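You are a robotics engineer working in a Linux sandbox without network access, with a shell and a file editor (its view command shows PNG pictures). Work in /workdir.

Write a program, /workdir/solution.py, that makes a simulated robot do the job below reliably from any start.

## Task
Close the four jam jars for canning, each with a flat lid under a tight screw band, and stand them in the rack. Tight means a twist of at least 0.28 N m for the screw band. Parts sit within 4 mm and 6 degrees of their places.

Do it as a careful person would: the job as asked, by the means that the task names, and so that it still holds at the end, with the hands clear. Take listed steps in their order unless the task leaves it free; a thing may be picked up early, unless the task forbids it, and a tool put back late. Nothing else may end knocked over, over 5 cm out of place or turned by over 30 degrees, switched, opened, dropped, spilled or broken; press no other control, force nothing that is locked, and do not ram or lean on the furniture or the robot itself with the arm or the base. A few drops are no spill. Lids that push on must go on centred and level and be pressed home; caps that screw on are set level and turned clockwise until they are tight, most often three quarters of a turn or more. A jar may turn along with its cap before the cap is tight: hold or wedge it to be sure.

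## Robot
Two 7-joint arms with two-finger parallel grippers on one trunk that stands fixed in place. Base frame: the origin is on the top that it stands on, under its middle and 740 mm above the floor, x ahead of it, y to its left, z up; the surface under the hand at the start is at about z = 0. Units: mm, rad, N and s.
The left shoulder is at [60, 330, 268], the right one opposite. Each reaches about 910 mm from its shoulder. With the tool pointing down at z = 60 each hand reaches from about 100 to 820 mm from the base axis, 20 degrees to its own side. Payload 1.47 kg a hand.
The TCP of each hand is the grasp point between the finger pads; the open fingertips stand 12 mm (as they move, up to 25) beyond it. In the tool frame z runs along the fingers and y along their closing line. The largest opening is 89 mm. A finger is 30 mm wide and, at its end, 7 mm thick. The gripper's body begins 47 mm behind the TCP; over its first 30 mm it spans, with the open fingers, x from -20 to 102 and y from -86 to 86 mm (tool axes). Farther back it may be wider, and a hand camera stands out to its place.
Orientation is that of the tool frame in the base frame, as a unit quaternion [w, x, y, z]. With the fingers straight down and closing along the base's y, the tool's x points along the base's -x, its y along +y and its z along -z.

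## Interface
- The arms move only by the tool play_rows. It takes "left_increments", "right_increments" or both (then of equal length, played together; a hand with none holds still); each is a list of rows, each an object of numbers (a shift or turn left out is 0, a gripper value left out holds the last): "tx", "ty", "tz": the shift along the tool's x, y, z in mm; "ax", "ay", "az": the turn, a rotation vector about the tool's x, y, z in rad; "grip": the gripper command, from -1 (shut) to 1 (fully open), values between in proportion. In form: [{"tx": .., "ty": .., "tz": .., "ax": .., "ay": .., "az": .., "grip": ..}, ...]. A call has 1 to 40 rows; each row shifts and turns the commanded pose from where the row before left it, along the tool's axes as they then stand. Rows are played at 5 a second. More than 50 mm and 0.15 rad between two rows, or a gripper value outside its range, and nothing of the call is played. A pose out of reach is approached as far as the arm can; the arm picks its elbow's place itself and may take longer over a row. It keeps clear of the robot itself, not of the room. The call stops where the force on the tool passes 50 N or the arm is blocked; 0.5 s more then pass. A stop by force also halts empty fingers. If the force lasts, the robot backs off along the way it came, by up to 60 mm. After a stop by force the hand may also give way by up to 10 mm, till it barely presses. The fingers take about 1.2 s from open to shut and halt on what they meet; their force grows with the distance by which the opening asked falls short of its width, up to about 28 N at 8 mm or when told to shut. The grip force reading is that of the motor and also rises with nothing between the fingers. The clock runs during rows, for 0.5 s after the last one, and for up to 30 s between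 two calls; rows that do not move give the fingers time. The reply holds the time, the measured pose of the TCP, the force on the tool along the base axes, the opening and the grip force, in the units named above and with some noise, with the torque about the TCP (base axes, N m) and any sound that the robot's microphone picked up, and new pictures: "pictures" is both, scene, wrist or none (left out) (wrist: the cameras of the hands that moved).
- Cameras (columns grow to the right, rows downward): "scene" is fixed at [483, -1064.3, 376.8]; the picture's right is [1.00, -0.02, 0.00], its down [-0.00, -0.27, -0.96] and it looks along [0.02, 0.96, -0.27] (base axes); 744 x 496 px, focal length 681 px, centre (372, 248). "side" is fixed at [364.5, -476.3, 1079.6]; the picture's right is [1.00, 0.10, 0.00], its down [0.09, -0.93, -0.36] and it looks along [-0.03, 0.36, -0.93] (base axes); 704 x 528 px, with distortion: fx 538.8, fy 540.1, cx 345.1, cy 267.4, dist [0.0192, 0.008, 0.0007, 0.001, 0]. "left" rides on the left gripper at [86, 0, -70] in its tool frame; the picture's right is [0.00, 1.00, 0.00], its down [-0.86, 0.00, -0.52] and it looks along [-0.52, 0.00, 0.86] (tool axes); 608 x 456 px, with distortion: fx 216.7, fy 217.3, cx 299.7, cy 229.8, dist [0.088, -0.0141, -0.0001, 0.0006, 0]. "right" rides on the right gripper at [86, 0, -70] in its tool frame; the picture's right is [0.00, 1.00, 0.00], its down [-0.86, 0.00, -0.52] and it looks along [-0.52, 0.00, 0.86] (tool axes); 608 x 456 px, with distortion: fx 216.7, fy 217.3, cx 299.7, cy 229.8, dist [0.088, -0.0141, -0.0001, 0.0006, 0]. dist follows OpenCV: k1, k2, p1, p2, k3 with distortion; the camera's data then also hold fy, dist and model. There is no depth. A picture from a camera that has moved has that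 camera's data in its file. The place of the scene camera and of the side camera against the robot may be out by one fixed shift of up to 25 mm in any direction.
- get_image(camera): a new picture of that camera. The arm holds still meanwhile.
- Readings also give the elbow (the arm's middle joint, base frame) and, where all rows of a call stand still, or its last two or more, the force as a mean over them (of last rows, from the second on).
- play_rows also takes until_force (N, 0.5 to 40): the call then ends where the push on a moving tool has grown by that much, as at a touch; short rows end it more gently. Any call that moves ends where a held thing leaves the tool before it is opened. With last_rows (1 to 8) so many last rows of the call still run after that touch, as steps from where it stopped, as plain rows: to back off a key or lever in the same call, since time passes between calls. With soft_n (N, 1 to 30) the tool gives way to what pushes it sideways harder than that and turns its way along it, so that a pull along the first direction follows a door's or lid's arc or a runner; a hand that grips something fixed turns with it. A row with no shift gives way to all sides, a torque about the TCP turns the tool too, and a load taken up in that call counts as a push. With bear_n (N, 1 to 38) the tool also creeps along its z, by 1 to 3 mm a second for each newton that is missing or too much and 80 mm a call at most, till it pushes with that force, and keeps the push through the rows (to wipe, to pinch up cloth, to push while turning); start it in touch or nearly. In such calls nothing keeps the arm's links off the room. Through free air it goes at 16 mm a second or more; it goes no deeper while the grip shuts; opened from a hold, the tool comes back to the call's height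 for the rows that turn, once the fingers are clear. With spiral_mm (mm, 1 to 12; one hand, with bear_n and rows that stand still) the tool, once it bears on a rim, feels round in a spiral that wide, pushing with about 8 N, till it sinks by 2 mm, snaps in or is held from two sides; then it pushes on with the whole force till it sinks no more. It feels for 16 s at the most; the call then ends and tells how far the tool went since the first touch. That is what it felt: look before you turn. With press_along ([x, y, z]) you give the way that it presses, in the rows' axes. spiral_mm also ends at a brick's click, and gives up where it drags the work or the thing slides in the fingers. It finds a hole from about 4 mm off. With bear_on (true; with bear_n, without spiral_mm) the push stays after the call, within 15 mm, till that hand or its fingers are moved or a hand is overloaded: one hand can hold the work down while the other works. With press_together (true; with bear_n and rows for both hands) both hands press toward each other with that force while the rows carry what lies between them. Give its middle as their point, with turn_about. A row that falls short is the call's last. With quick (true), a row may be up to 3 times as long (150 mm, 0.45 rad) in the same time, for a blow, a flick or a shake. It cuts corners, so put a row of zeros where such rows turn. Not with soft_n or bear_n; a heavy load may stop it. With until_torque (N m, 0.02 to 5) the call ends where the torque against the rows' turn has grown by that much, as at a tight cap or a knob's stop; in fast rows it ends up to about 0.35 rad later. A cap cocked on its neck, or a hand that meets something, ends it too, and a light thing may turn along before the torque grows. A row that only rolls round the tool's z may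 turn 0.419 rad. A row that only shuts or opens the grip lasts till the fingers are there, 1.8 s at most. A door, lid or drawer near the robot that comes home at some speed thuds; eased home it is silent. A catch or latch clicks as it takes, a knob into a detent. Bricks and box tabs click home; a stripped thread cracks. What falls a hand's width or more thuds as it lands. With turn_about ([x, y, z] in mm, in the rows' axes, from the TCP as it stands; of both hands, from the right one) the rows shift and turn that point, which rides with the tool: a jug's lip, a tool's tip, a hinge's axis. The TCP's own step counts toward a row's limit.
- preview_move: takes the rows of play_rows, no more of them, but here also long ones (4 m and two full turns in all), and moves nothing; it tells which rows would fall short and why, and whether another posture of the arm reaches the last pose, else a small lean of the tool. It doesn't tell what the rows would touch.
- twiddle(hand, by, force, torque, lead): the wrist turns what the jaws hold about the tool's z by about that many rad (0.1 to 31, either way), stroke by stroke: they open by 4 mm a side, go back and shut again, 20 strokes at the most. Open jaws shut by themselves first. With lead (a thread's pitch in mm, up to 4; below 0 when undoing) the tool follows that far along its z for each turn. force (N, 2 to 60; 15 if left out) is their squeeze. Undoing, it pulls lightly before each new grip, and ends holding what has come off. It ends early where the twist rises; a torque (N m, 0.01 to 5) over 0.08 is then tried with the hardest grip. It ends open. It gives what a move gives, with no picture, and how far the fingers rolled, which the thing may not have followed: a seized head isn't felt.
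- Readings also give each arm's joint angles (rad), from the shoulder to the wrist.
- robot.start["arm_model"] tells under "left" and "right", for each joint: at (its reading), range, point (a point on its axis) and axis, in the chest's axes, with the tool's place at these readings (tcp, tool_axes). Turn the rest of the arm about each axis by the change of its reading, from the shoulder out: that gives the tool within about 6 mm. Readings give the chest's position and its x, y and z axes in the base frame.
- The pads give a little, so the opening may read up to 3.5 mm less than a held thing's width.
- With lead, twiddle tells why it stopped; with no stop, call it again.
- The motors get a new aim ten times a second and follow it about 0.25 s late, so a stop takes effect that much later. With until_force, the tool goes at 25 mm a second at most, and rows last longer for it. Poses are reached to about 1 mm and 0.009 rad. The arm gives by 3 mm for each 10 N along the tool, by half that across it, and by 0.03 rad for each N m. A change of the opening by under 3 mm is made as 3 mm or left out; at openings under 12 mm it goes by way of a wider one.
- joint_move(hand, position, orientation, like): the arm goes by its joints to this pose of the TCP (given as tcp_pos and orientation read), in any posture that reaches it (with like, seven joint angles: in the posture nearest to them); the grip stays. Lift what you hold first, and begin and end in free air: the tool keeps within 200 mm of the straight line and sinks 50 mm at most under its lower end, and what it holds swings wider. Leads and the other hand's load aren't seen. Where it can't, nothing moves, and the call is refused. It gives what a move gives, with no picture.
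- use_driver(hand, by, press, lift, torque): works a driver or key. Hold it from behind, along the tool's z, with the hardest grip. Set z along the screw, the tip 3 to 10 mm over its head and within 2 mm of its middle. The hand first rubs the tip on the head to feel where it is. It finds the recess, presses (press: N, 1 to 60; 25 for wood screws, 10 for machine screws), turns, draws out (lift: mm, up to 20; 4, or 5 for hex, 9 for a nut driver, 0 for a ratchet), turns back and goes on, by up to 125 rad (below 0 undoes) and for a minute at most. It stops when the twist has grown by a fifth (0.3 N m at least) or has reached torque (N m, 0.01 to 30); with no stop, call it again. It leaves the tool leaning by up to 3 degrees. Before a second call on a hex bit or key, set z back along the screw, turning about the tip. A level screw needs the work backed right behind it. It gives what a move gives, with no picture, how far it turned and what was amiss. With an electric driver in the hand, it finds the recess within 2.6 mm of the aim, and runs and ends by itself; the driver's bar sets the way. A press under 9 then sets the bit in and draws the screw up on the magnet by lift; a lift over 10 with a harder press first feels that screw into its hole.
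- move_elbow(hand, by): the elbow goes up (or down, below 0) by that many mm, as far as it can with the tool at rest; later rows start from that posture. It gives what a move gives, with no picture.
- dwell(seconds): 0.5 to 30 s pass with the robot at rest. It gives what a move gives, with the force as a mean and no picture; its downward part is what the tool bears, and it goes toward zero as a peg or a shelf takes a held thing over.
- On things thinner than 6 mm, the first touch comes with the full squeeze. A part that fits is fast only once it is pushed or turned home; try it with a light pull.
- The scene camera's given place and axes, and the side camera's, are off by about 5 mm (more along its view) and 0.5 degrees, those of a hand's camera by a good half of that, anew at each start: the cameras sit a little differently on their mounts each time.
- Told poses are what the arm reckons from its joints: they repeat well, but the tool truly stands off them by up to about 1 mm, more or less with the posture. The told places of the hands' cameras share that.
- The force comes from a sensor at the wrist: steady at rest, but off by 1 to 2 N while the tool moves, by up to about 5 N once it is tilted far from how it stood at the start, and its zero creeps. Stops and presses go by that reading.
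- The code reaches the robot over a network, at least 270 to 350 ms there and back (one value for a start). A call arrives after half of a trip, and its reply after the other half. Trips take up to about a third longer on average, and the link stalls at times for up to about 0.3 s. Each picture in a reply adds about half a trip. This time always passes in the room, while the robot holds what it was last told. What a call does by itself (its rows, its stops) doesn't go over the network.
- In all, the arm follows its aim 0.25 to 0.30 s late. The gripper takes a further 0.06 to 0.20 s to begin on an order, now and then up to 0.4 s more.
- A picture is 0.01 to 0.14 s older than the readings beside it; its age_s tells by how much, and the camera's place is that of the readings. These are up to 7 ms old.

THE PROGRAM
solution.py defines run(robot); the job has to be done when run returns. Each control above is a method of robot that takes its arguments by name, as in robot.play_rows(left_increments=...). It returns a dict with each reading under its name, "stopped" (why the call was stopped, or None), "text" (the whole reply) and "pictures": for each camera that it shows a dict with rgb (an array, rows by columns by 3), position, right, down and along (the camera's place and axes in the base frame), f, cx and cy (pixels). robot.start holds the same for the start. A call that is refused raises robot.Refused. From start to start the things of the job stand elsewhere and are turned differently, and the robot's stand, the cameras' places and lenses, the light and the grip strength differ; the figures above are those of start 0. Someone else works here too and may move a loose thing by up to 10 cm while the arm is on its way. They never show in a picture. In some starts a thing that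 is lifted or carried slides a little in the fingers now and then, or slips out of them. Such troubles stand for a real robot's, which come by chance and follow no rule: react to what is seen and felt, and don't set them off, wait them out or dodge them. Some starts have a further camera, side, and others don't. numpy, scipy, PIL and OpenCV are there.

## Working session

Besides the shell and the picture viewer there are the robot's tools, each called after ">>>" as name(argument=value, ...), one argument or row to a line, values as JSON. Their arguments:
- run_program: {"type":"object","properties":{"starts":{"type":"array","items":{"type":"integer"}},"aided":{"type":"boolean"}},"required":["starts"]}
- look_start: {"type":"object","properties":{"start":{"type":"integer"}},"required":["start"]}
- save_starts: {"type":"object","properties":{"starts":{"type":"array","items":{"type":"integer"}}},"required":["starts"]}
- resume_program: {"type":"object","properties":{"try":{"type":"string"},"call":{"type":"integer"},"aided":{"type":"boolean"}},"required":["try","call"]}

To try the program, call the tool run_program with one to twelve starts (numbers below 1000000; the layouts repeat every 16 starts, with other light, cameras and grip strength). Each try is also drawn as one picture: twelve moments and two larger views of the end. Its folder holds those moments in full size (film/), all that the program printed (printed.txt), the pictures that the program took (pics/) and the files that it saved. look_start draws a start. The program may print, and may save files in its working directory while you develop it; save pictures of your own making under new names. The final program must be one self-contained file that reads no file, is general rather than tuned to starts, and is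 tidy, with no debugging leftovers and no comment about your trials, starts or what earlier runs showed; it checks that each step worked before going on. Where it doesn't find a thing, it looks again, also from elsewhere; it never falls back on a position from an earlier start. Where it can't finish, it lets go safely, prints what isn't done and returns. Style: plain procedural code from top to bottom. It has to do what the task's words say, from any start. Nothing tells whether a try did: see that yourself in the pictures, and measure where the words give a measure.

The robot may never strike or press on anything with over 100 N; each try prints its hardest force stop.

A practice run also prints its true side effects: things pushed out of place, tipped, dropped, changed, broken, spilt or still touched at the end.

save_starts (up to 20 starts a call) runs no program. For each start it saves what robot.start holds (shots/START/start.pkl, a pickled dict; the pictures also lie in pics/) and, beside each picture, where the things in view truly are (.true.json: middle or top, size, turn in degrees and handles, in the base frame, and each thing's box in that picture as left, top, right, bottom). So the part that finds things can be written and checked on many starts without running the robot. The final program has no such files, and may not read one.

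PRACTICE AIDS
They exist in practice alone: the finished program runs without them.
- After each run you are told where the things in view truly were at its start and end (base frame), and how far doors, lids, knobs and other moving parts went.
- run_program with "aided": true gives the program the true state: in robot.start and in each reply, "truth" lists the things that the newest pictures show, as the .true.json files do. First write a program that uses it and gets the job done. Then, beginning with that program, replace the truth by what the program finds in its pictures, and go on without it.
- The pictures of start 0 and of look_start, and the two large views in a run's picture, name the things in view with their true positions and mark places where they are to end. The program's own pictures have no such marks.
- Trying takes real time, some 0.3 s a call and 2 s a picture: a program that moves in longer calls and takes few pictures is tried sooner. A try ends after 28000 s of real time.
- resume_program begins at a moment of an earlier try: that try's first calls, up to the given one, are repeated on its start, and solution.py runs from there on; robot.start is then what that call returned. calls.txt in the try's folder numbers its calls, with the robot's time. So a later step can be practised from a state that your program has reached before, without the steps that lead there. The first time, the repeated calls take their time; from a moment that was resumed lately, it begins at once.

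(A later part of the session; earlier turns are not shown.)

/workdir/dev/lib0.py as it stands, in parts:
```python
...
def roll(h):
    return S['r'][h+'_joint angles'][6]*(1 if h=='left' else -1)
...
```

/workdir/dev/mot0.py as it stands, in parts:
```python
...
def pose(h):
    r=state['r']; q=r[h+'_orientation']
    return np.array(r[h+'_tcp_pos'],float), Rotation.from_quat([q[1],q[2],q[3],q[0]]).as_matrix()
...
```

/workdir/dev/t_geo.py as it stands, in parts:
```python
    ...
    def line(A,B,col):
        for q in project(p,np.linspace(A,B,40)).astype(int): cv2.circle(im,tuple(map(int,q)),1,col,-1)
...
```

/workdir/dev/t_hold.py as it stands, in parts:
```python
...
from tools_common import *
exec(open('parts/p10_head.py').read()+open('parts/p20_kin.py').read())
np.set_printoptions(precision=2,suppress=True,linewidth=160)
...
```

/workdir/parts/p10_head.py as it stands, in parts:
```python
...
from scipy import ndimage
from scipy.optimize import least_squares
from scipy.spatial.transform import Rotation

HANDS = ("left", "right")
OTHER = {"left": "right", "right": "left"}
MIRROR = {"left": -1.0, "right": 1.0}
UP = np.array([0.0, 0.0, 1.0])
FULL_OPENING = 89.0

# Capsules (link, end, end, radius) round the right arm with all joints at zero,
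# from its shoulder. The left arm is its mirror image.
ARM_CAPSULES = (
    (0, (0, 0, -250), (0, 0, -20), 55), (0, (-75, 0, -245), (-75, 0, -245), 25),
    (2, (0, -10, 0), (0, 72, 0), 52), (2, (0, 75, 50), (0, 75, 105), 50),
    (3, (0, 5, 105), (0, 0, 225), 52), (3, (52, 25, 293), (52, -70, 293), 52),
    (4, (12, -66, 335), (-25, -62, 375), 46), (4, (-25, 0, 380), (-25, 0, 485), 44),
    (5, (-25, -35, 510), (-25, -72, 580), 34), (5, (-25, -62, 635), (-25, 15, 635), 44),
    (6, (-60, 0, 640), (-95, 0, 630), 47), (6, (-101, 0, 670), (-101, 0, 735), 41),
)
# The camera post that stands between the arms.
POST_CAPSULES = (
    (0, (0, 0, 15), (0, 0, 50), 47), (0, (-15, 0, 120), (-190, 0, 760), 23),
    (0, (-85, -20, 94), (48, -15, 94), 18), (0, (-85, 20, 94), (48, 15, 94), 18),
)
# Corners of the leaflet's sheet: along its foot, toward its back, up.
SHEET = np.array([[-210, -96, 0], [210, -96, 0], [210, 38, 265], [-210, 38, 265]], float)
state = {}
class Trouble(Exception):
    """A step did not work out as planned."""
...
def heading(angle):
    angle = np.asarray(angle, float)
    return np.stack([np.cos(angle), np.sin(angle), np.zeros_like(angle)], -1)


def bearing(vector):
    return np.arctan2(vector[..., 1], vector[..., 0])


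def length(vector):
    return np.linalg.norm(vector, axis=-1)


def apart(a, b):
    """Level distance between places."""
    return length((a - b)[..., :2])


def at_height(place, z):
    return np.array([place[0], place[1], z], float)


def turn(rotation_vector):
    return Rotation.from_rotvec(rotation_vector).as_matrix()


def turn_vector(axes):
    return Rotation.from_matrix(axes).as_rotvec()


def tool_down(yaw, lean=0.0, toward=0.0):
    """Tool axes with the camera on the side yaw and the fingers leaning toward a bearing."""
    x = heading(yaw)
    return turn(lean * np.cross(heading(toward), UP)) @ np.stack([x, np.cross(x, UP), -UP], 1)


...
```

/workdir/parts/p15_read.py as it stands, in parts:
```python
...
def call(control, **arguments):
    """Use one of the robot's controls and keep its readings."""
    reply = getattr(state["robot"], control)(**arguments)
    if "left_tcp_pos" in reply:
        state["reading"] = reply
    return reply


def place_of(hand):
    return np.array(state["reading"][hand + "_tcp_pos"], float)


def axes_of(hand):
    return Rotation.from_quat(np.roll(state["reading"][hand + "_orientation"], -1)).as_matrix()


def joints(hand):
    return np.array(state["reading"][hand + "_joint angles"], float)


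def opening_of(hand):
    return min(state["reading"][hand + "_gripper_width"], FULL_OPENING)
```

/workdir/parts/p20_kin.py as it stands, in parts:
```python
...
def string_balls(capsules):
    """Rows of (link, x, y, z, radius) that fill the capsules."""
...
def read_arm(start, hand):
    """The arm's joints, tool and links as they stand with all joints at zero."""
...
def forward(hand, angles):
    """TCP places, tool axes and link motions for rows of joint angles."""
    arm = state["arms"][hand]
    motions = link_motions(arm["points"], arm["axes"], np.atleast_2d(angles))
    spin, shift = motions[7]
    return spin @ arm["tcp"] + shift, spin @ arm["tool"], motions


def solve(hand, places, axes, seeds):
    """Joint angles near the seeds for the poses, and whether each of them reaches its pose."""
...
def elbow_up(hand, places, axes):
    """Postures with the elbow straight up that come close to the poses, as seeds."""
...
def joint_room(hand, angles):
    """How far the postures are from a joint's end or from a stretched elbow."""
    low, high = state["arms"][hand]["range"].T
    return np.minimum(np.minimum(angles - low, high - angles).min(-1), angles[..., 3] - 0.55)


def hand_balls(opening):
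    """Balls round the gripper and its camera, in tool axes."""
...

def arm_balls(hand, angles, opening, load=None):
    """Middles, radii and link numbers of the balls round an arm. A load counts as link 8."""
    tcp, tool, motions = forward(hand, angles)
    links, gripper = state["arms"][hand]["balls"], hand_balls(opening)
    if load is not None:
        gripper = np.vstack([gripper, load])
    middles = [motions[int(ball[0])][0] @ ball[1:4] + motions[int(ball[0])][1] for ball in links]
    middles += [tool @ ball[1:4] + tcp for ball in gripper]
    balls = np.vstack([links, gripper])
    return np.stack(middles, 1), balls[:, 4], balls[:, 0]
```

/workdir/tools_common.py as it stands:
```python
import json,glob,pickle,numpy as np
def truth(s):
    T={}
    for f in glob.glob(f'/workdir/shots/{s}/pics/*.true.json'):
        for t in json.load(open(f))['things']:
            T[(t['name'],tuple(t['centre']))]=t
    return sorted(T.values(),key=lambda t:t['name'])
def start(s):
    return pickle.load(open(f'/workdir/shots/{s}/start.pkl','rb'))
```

View /workdir/view/m.png

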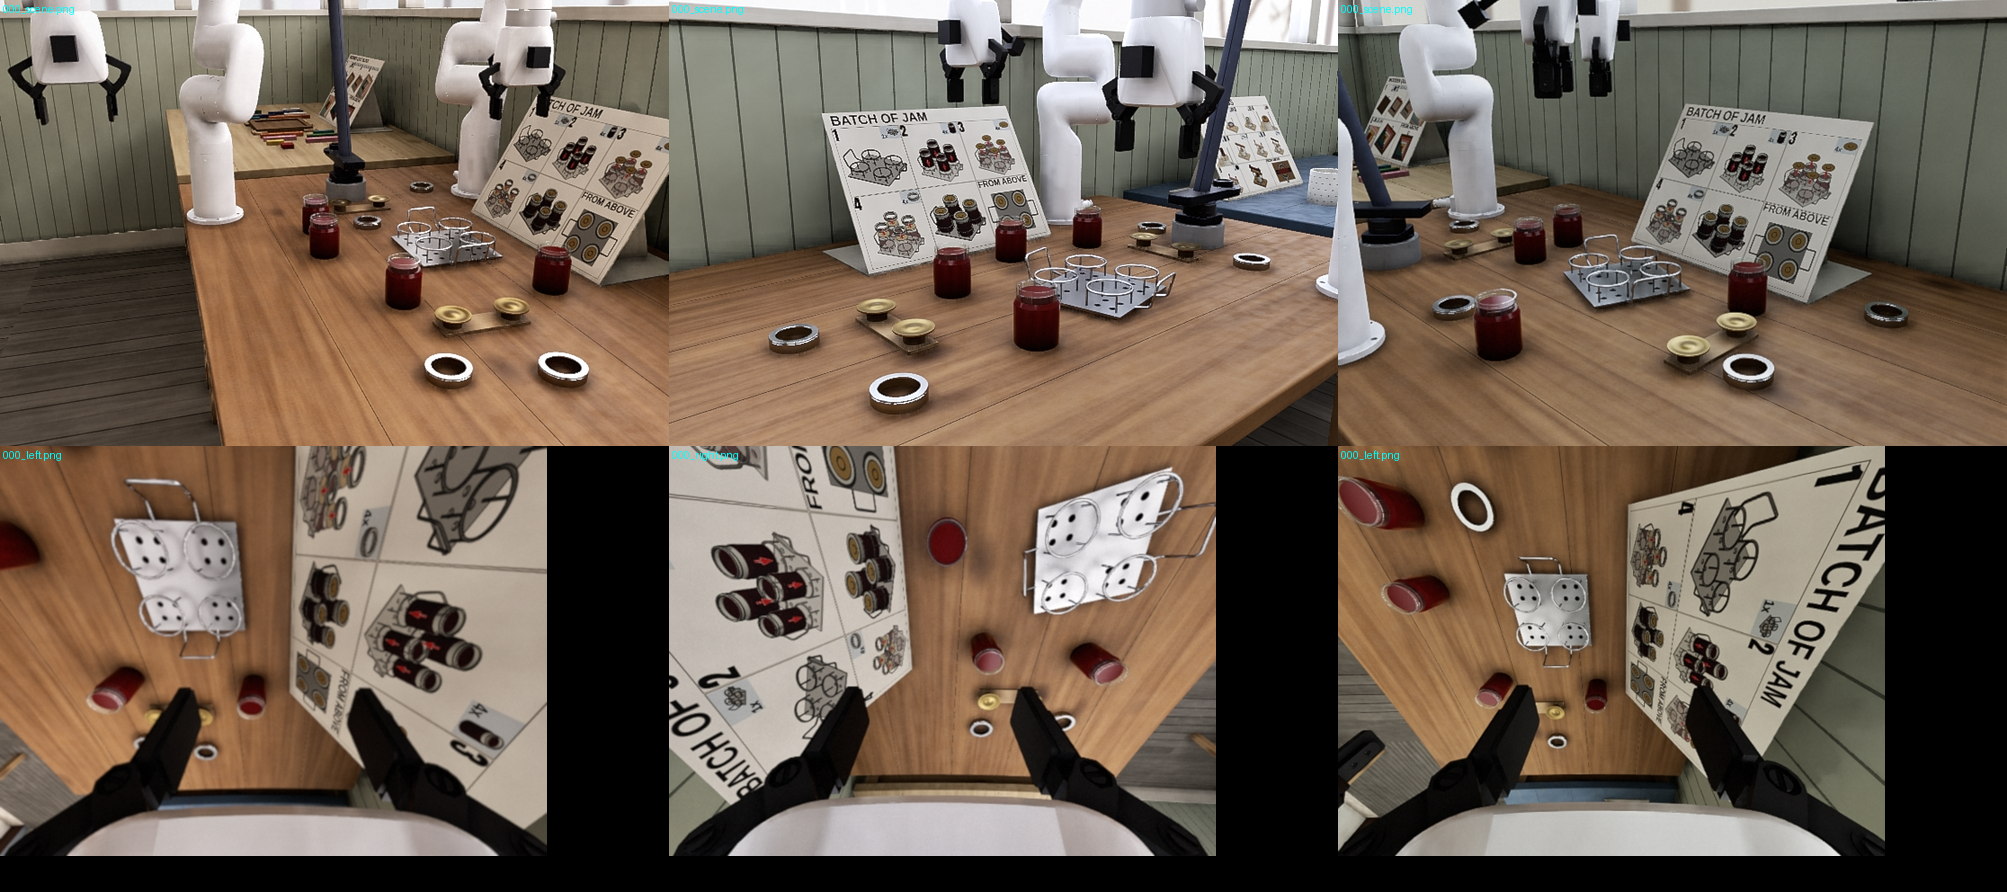

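```bash
cd /workdir; python - <<'EOF'
s=open('parts/p10_head.py').read()
s=s.replace('''from scipy.optimize import least_squares
''','''from scipy.optimize import least_squares
from scipy.sparse.csgraph import dijkstra
from scipy.spatial import Delaunay
from scipy.spatial.distance import cdist
''')
s=s.replace('''FULL_OPENING = 89.0
''','''FULL_OPENING = 89.0

# For each kind of thing: its size, how far its top lies beyond the TCP when
# it is held, and the openings that take it in and that hold it.
RADIUS = {"jar": 29.0, "lid": 26.5, "band": 30.5}
HEIGHT = {"jar": 76.0, "lid": 5.0, "band": 14.5}
DEPTH = {"jar": -26.0, "lid": 17.0, "band": 8.5}
OPEN = {"jar": 76.0, "lid": 70.0, "band": 76.0}
SHUT = {"jar": 0.0, "lid": 50.0, "band": 0.0}
# Heights of a lid's top and a band's top.
LID_ON_STAND, LID_ON_JAR, BAND_ON_JAR, BAND_HOME = 25.0, 78.3, 85.5, 80.5
PITCH = 4.7
TIGHT = 0.28

# The rack's rings, from the middle of its plate; its handles lie along x.
RINGS = 45.0 * np.array([[1, 1, 0], [-1, 1, 0], [-1, -1, 0], [1, -1, 0]])
PLATE_TOP, RING_TOP = 6.0, 38.0
''')
open('parts/p10_head.py','w').write(s)
s=open('parts/p20_kin.py').read()
i=s.index('def arm_balls')
s=s[:i]+'''def load_balls(hold):
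    """Balls round the edges of a held thing, in tool axes. They count as link 8."""
    up = tool_down(0.0, hold["lean"])[2]
    across = np.cross([0, 1, 0], up)
    kind = hold["thing"]["kind"]
    size = 10.0 if kind == "jar" else 7.0
    ring = (RADIUS[kind] + 1 - size) * heading(np.arange(10) * np.pi / 5)[:, :2] @ [across, (0, 1, 0)]
    depths = (15, 42, BAND_HOME - size) if kind == "jar" else (HEIGHT[kind] / 2,)
    return np.array([(8, *(hold["offset"] - depth * up + point), size) for depth in depths for point in ring])


def arm_balls(hand, angles, opening, hold=None):
    """Middles, radii and link numbers of the balls round an arm and what it holds."""
    tcp, tool, motions = forward(hand, angles)
    links, gripper = state["arms"][hand]["balls"], hand_balls(opening)
    if hold:
        gripper = np.vstack([gripper, load_balls(hold)])
    middles = [links[links[:, 0] == link, 1:4] @ spin.transpose(0, 2, 1) + shift[:, None]
               for link, (spin, shift) in enumerate(motions)]
    middles.append(gripper[:, 1:4] @ tool.transpose(0, 2, 1) + tcp[:, None])
    balls = np.vstack([links, gripper])
    return np.concatenate(middles, 1), balls[:, 4], balls[:, 0]


def balls_now(hand):
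    return arm_balls(hand, joints(hand), opening_of(hand), state["holds"][hand])
'''
open('parts/p20_kin.py','w').write(s)
EOF
cat > parts/p25_clear.py <<'EOF'

# ---------------------------------------------------------------- keeping clear

def seen_from(pose, points):
    """Coordinates of points in the axes of a body that stands at (x, y, yaw)."""
    offset = points - at_height(pose, 0)
    return offset @ heading(pose[2]), offset @ heading(pose[2] + np.pi / 2), offset[..., 2]


def beyond(*gaps):
    return np.sqrt(sum(np.maximum(gap, 0) ** 2 for gap in gaps))


def room_gap(points, visited=None):
    """Distance of points from the wall and from all that stands on the table, but for the visited place."""
    normal, distance = state["wall"]
    x, y, z = seen_from(state["leaflet"], points)
    slope = (SHEET[3] - SHEET[0]) / length(SHEET[3] - SHEET[0])
    in_front = slope[1] * z - slope[2] * (y - SHEET[0, 1])
    gaps = [distance - points @ normal - 5,
            beyond(np.abs(x) - SHEET[1, 0], np.max([in_front, np.abs(y) + SHEET[0, 1], z - SHEET[2, 2]], 0)) - 12]
    if state["rack"] is not None:
        x, y, z = seen_from(state["rack"], points)
        gaps += [beyond(np.abs(x) - 80, np.abs(y) - 80, z - RING_TOP), beyond(np.abs(x) - 115, np.abs(y) - 33, z - 53)]
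    drums = [(thing["top"], RADIUS[thing["kind"]]) for thing in lying()] + state["stands"]
    gaps += [beyond(apart(points, top) - radius, points[..., 2] - top[2])
             for top, radius in drums if visited is None or apart(top, visited) > 20]
    return np.min(gaps, 0)


def ball_gap(middles, radii, other_middles, other_radii):
    """For each posture, the least distance between its balls and a fixed set of balls."""
    gaps = cdist(middles.reshape(-1, 3), other_middles.reshape(-1, 3)).reshape(*middles.shape[:2], -1, len(other_radii))
    return ((gaps - other_radii).min((2, 3)) - radii).min(1)


def clearance(hand, angles, opening, hold, other, visited=None):
    """For each posture, the room left beyond the margins that the arm's parts need."""
    middles, radii, links = arm_balls(hand, angles, opening, hold)
    moving, outer, inner = links > 0, links >= 6, links <= 3
    margins = np.where(links < 7, 4.0, 0.0)
    room = room_gap(middles[:, moving], visited) - (radii + margins)[moving]
    low = (links > 0) & (radii > 9.5) & (links < 8) if visited is not None else moving
    own = length(middles[:, outer, None] - middles[:, None, inner]) - radii[outer, None] - radii[inner]
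    return np.min([room.min(1), (middles[:, low, 2] - radii[low]).min(1), own.min((1, 2)) - 5,
                   ball_gap(middles[:, moving], (radii + 2 * margins)[moving], state["post"][:, 1:4], state["post"][:, 4]),
                   ball_gap(middles[:, moving], (radii + 3 * margins)[moving], *other[:2]) - 3,
                   200 * (joint_room(hand, angles) - 0.04)], 0)


def lying(kind=None):
    """The known things, of one kind or of all, that are in neither hand."""
    return [thing for thing in state["things"] if kind in (None, thing["kind"])
            and not any(hold and hold["thing"] is thing for hold in state["holds"].values())]


def ways_through(hand, stages, other, visited=None):
    """Ways to pass through stages (places, axes, opening, hold) that each offer the same choices.

    A way is its choice, its posture at each stage and its least clearance; the best comes first.
    """
    places, axes = stages[0][:2]
    swivels = np.repeat([0.0, 0.7, -0.7], len(places))
    choices = np.tile(np.arange(len(places)), 3)
    angles = elbow_up(hand, places, axes)[choices]
    angles += swivels[:, None] * [-0.6, 0, 1, 0, -0.4, 0, 0]
    postures, rooms = angles[:, None], np.full(len(choices), np.inf)
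    keep = length(places - 247 * axes[:, :, 2] - state["arms"][hand]["shoulder"])[choices] < 740
    for places, axes, opening, hold in stages:
        choices, postures, rooms = choices[keep], postures[keep], rooms[keep]
        if not len(choices):
            return []
        angles, keep = solve(hand, places[choices], axes[choices], postures[:, -1])
        postures = np.concatenate([postures, angles[:, None]], 1)
        rooms = np.minimum(rooms, clearance(hand, angles, opening, hold, other, visited))
        keep &= rooms > 0
    first = postures[:, 1]
    costs = (60 * np.exp(-rooms.clip(0) / 12) + 4 * np.abs(first[:, 2]) + np.abs(first[:, 6])
             + np.abs(first - joints(hand)).max(1))
    return [{"choice": choices[k], "postures": postures[k, 1:], "room": rooms[k], "cost": costs[k]}
            for k in np.argsort(costs) if keep[k]]


def upright(hand, places, rolls):
    """Postures with the tool straight down and the camera turned by rolls from outward, and which are in reach."""
    yaws = bearing(places - state["arms"][hand]["shoulder"]) + rolls
    axes = np.array([tool_down(yaw) for yaw in yaws])
    return solve(hand, places, axes, elbow_up(hand, places, axes))


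def find_route(hand, goal, barred):
    """Postures that lead to the goal by clear joint moves, leaving out those that were refused."""
    start, opening, hold, other = joints(hand), opening_of(hand), state["holds"][hand], balls_now(OTHER[hand])
    ends = np.array([start, goal])
    places, axes, _ = forward(hand, ends)
    shifts = np.array([(*(80 * heading(a))[:2] * wide, z) for z in (60, 130, 220) for wide in (0, 1)
                       for a in np.arange(0, 6, 1.57 if wide else 9)])
    near, reached = solve(hand, (places[:, None] + shifts).reshape(-1, 3), axes.repeat(len(shifts), 0),
                          ends.repeat(len(shifts), 0))
    fan = np.array([state["arms"][hand]["shoulder"] * [1, 1, 0] + radius * heading(a) + z * UP
                    for radius in (280, 400, 530) for a in np.arange(-1.6, 1.7, 0.4) for z in (230, 380)])
    wide, wide_reached = upright(hand, fan, 0.0)
    wide[:, 6] = np.resize(np.append(ends[:, 6], [ends[:, 6].mean(), 0, ends[:, 6].mean()]), len(wide))
    nodes = np.vstack([ends, near[reached], wide[wide_reached]])
    rooms = clearance(hand, nodes, opening, hold, other)
    keep = (rooms > 8) | (np.arange(len(nodes)) < 2)
    nodes, rooms = nodes[keep], rooms[keep]
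    costs = cdist(nodes * [1, 1, 1, 1, 0.6, 0.6, 0.3], nodes * [1, 1, 1, 1, 0.6, 0.6, 0.3]) + 0.5
    for a, b in barred:
        costs[np.ix_(length(nodes - a) < 0.3, length(nodes - b) < 0.3)] = np.inf
    tested = set()
    for _ in range(400):
        before = dijkstra(costs, indices=0, return_predecessors=True)[1]
        route = [1]
        while route[0] > 0:
            route.insert(0, before[route[0]])
        if route[0] < 0:
            break
        legs = set(zip(route, route[1:])) - tested
        if not legs:
            return nodes[route[1:]]
        for a, b in legs:
            tested.add((a, b))
            if not leg_is_clear(hand, nodes[[a, b]], rooms[[a, b]], other):
                costs[a, b] = np.inf
    raise Trouble(f"the {hand} arm has no clear way")


def leg_is_clear(hand, ends, end_rooms, other):
    """Whether a joint move keeps its distance, stays near the straight line and carries a jar upright."""
    hold = state["holds"][hand]
    count = int(length((ends[1] - ends[0]) * [30, 30, 20, 20, 12, 12, 6])) + 4
    angles = np.linspace(*ends, count)
    places, axes, _ = forward(hand, angles)
    steps = np.arange(count)
    needed = np.min([np.full(count, 12.0), end_rooms[0] - 2 + 0.3 * steps, end_rooms[1] - 2 + 0.3 * steps[::-1]], 0)
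    return (length(places - np.linspace(places[0], places[-1], count)).max() < 170
            and places[:, 2].min() > places[[0, -1], 2].min() - 35
            and not (hold and hold["thing"]["kind"] == "jar" and axes[:, 2, 2].max() > -0.985)
            and (clearance(hand, angles, opening_of(hand), hold, other) > needed).all())


def find_rest(hand):
    """A folded posture in which the arm is out of the other's way."""
    shoulder = state["arms"][hand]["shoulder"]
    places = np.array([at_height(shoulder + radius * heading(a), z) for radius in (230, 280)
                       for a in np.arange(-1.4, 1.5, 0.1) for z in (340, 420)])
    angles, reached = upright(hand, places, 0.0)
    base = state["arms"][OTHER[hand]]["balls"][:1]
    rooms = clearance(hand, angles, FULL_OPENING, None, (base[:, 1:4], base[:, 4]))
    sideways = np.minimum(np.abs(places[:, 1]), abs(shoulder[1]) + 170)
    merit = sideways + 0.2 * places[:, 2] - 0.1 * places[:, 0] + 6 * np.minimum(rooms, 12)
    return angles[np.where(reached, merit, -np.inf).argmax()]

EOF
cat > parts/p30_move.py <<'EOF'

# ---------------------------------------------------------------- moving

def settle(hand, reply, place, axes):
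    """Note the pose from which the hand's next rows start, and see that its load is still there."""
    arrived = not reply["stopped"] and length(place_of(hand) - place) < 8
    state["aims"][hand] = (place, axes) if arrived else (place_of(hand), axes_of(hand))
    hold = state["holds"][hand]
    if hold and (abs(opening_of(hand) - hold["width"]) > 4 or "left the" in (reply["stopped"] or "")):
        raise Trouble(f"the {hold['thing']['kind']} slipped in the {hand} hand")
    if not arrived and not reply["stopped"]:
        raise Trouble(f"the {hand} hand fell short")
    return arrived


def rows_to(hand, place, axes, step, pivot):
    """Rows that lead to a pose, on which a point of the tool goes straight."""
    start, start_axes = state["aims"][hand]
    spin = turn_vector(start_axes.T @ axes)
    count = int(max(length(place - start) / step, length(spin) / 0.12)) + 1
    return rows_along(start_axes, place + axes @ pivot - start - start_axes @ pivot, spin, min(count, 40), pivot)


def rows_along(axes, shift, spin, count, pivot):
    """Rows that shift a point of the tool evenly while the tool turns about it."""
    swing = pivot - turn(spin / count) @ pivot
    steps = [(*((axes @ turn(spin * k / count)).T @ shift / count + swing), *(spin / count)) for k in range(count)]
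    return [dict(zip(("tx", "ty", "tz", "ax", "ay", "az"), map(float, step))) for step in steps]


def slide(hand, place, axes=None, step=30.0, **stops):
    """Move the tool in a straight line. False where it is stopped on the way."""
    axes = state["aims"][hand][1] if axes is None else axes
    reply = call("play_rows", **{hand + "_increments": rows_to(hand, place, axes, step, np.zeros(3))}, **stops)
    return settle(hand, reply, place, axes)


def glide(hand, place, axes=None, step=30.0):
    """Move the tool in a straight line on which nothing should be in its way."""
    if not slide(hand, place, axes, step):
        raise Trouble(f"the {hand} hand was stopped on its way")


def rise(hand, z, step=20.0):
    place = state["aims"][hand][0]
    if place[2] < z - 1:
        glide(hand, at_height(place, z), step=step)


def screw(hand, angle, sink, step, pivot, **stops):
    """Roll the tool clockwise about a point while it sinks. False where it is stopped on the way."""
    place, axes = state["aims"][hand]
    rows = rows_along(axes, -sink * UP, angle * UP, min(int(np.ceil(abs(angle) / step)), 40), pivot)
    reply = call("play_rows", **{hand + "_increments": rows}, **stops)
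    end = axes @ turn(angle * UP)
    return settle(hand, reply, place - sink * UP + axes @ pivot - end @ pivot, end)


def grip(hand, opening):
    """Drive the fingers toward an opening and give the one that they reach."""
    call("play_rows", **{hand + "_increments": [{"grip": float(2 * opening / FULL_OPENING - 1)}]})
    return opening_of(hand)


def travel(hand, goal):
    """Take the arm to a posture by joint moves that keep clear of everything."""
    barred = []
    while np.abs(joints(hand) - goal).max() > 0.002:
        try:
            for posture in find_route(hand, goal, barred):
                places, axes, _ = forward(hand, posture)
                reply = call("joint_move", hand=hand, position=places[0].tolist(), like=posture.tolist(),
                             orientation=np.roll(Rotation.from_matrix(axes[0]).as_quat(), 1).tolist())
                if not settle(hand, reply, places[0], axes[0]):
                    raise Trouble(f"the {hand} arm was stopped on its way")
            return
        except state["robot"].Refused as refusal:
            barred.append((joints(hand), posture))
            if len(barred) > 3:
                raise Trouble(f"the {hand} arm cannot get there: {refusal}") from None


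def rest(hand):
    if np.abs(joints(hand) - state["rests"][hand]).max() > 0.15:
        travel(hand, state["rests"][hand])


def resting(hand):
    """The balls round an arm in its folded posture."""
    return arm_balls(hand, state["rests"][hand], FULL_OPENING)

EOF
cat > dev/off.py <<'EOF'
import sys,os,glob,time; sys.path[:0]=['/workdir/dev','/workdir']
from tools_common import *; from mont import mont
for f in sorted(glob.glob('/workdir/parts/p*.py')): exec(compile(open(f).read(),f,'exec'))
np.set_printoptions(precision=2,suppress=True,linewidth=170)
KIND={'flat lid':'lid','screw band':'band','strawberry jam jar':'jar'}
def boot(d):
    state.clear(); state.update(reading=d,arms={h:read_arm(d,h) for h in HANDS},mounts={},post=string_balls(POST_CAPSULES),holds={h:None for h in HANDS},things=[],stands=[],rack=None)
def true_room(T):
    L=[t for t in T if t['name']=='leaflet'][0]; lids=[t for t in T if t['name']=='flat lid']
    C=np.mean([t['centre'] for t in lids],0)*[1,1,0]; n=heading(np.radians(lids[0]['yaw'])+np.pi/2)
    return np.array([*L['centre'][:2],np.radians(L['yaw'])]),(n,n@C+460),C
def true_things(T):
    return [dict(kind=KIND.get(t['name'],'jar'),top=at_height(t['centre'],{'lid':25,'band':14.5,'jar':76}[KIND.get(t['name'],'jar')]),stage='open') for t in T if t['name'] in KIND or 'jar' in t['name']]
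def true_rack(T):
    R=[t for t in T if 'rack' in t['name']][0]; return np.array([*R['centre'][:2],np.radians(R['yaw'])])
def true_world(s):
    boot(start(s)); T=truth(s); state['leaflet'],state['wall'],_=true_room(T)
    state['things']=true_things(T); state['rack']=true_rack(T)
    state['stands']=[(at_height(t['top'],20),28) for t in lying('lid')]
    state['rests']={h:find_rest(h) for h in HANDS}
EOF
cat > /tmp/a.py <<'EOF'
import sys; sys.path.insert(0,'/workdir/dev')
from off import *
true_world(4)
h='left'; P=np.array([[574,42,92.]]); q,ok=upright(h,P,2.2); print(q)
R=forward(h,q)[1]
for k in range(7):
    R=R@turn(0.6*UP); q,ok=solve(h,P,R,q); print(q)
for s in range(16):
    t=time.time(); true_world(s)
    print(s,[(forward(h,state['rests'][h])[0][0].round(),clearance(h,state['rests'][h][None],89,None,resting(OTHER[h])).round(),clearance(h,joints(h)[None],89,None,balls_now(OTHER[h])).round()) for h in HANDS],round(time.time()-t,2))
print(state['rests'])
EOF
python /tmp/a.py
```

```text
[[0.51 0.55 0.   1.7  0.   0.9  2.2 ]]
[[ 0.42  0.55  0.11  1.7  -0.07  0.9   1.65]]
[[ 0.33  0.56  0.22  1.7  -0.14  0.91  1.09]]
[[ 0.24  0.57  0.33  1.69 -0.22  0.91  0.54]]
[[ 0.15  0.59  0.44  1.69 -0.3   0.93 -0.01]]
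[[ 0.06  0.62  0.54  1.68 -0.38  0.95 -0.56]]
[[-0.02  0.65  0.65  1.68 -0.46  0.97 -1.11]]
[[-0.1   0.7   0.76  1.67 -0.55  1.   -1.66]]
0 [(array([ 99., 557., 420.]), array([46.]), array([110.])), (array([  99., -557.,  420.]), array([116.]), array([95.]))] 0.06
1 [(array([289., 353., 420.]), array([0.]), array([-64.])), (array([  99., -557.,  420.]), array([116.]), array([106.]))] 0.06
2 [(array([ 99., 557., 420.]), array([116.]), array([69.])), (array([  99., -557.,  420.]), array([46.]), array([117.]))] 0.05
3 [(array([ 99., 557., 420.]), array([-4.]), array([67.])), (array([  99., -557.,  420.]), array([116.]), array([83.]))] 0.05
4 [(array([289., 353., 420.]), array([-0.]), array([-13.])), (array([  99., -557.,  420.]), array([116.]), array([127.]))] 0.05
5 [(array([ 99., 557., 420.]), array([46.]), array([86.])), (array([  99., -557.,  420.]), array([116.]), array([119.]))] 0.06
6 [(array([ 99., 557., 420.]), array([116.]), array([104.])), (array([  99., -557.,  420.]), array([46.]), array([112.]))] 0.05
7 [(array([ 99., 557., 420.]), array([-4.]), array([142.])), (array([  99., -557.,  420.]), array([116.]), array([92.]))] 0.06
8 [(array([ 99., 557., 420.]), array([46.]), array([103.])), (array([  99., -557.,  420.]), array([116.]), array([56.]))] 0.05
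9 [(array([ 99., 557., 420.]), array([116.]), array([58.])), (array([  99., -557.,  420.]), array([46.]), array([115.]))] 0.05
10 [(array([ 99., 557., 420.]), array([116.]), array([70.])), (array([  99., -557.,  420.]), array([-4.]), array([146.]))] 0.06
11 [(array([ 99., 556., 420.]), array([46.]), array([107.])), (array([  99., -557.,  420.]), array([116.]), array([52.]))] 0.05
12 [(array([ 99., 557., 420.]), array([116.]), array([111.])), (array([  99., -557.,  420.]), array([46.]), array([151.]))] 0.05
13 [(array([ 99., 557., 420.]), array([116.]), array([70.])), (array([  99., -557.,  420.]), array([46.]), array([55.]))] 0.05
14 [(array([ 99., 557., 420.]), array([116.]), array([57.])), (array([  99., -557.,  420.]), array([46.]), array([107.]))] 0.06
15 [(array([ 99., 557., 420.]), array([116.]), array([88.])), (array([ 289., -353.,  420.]), array([-0.]), array([-32.]))] 0.05
{'left': array([-1.4 , -0.76,  0.  ,  2.11,  0.  ,  1.79,  0.  ]), 'right': array([-0.1 , -0.76,  0.  ,  2.11,  0.  ,  1.79, -0.  ])}
```

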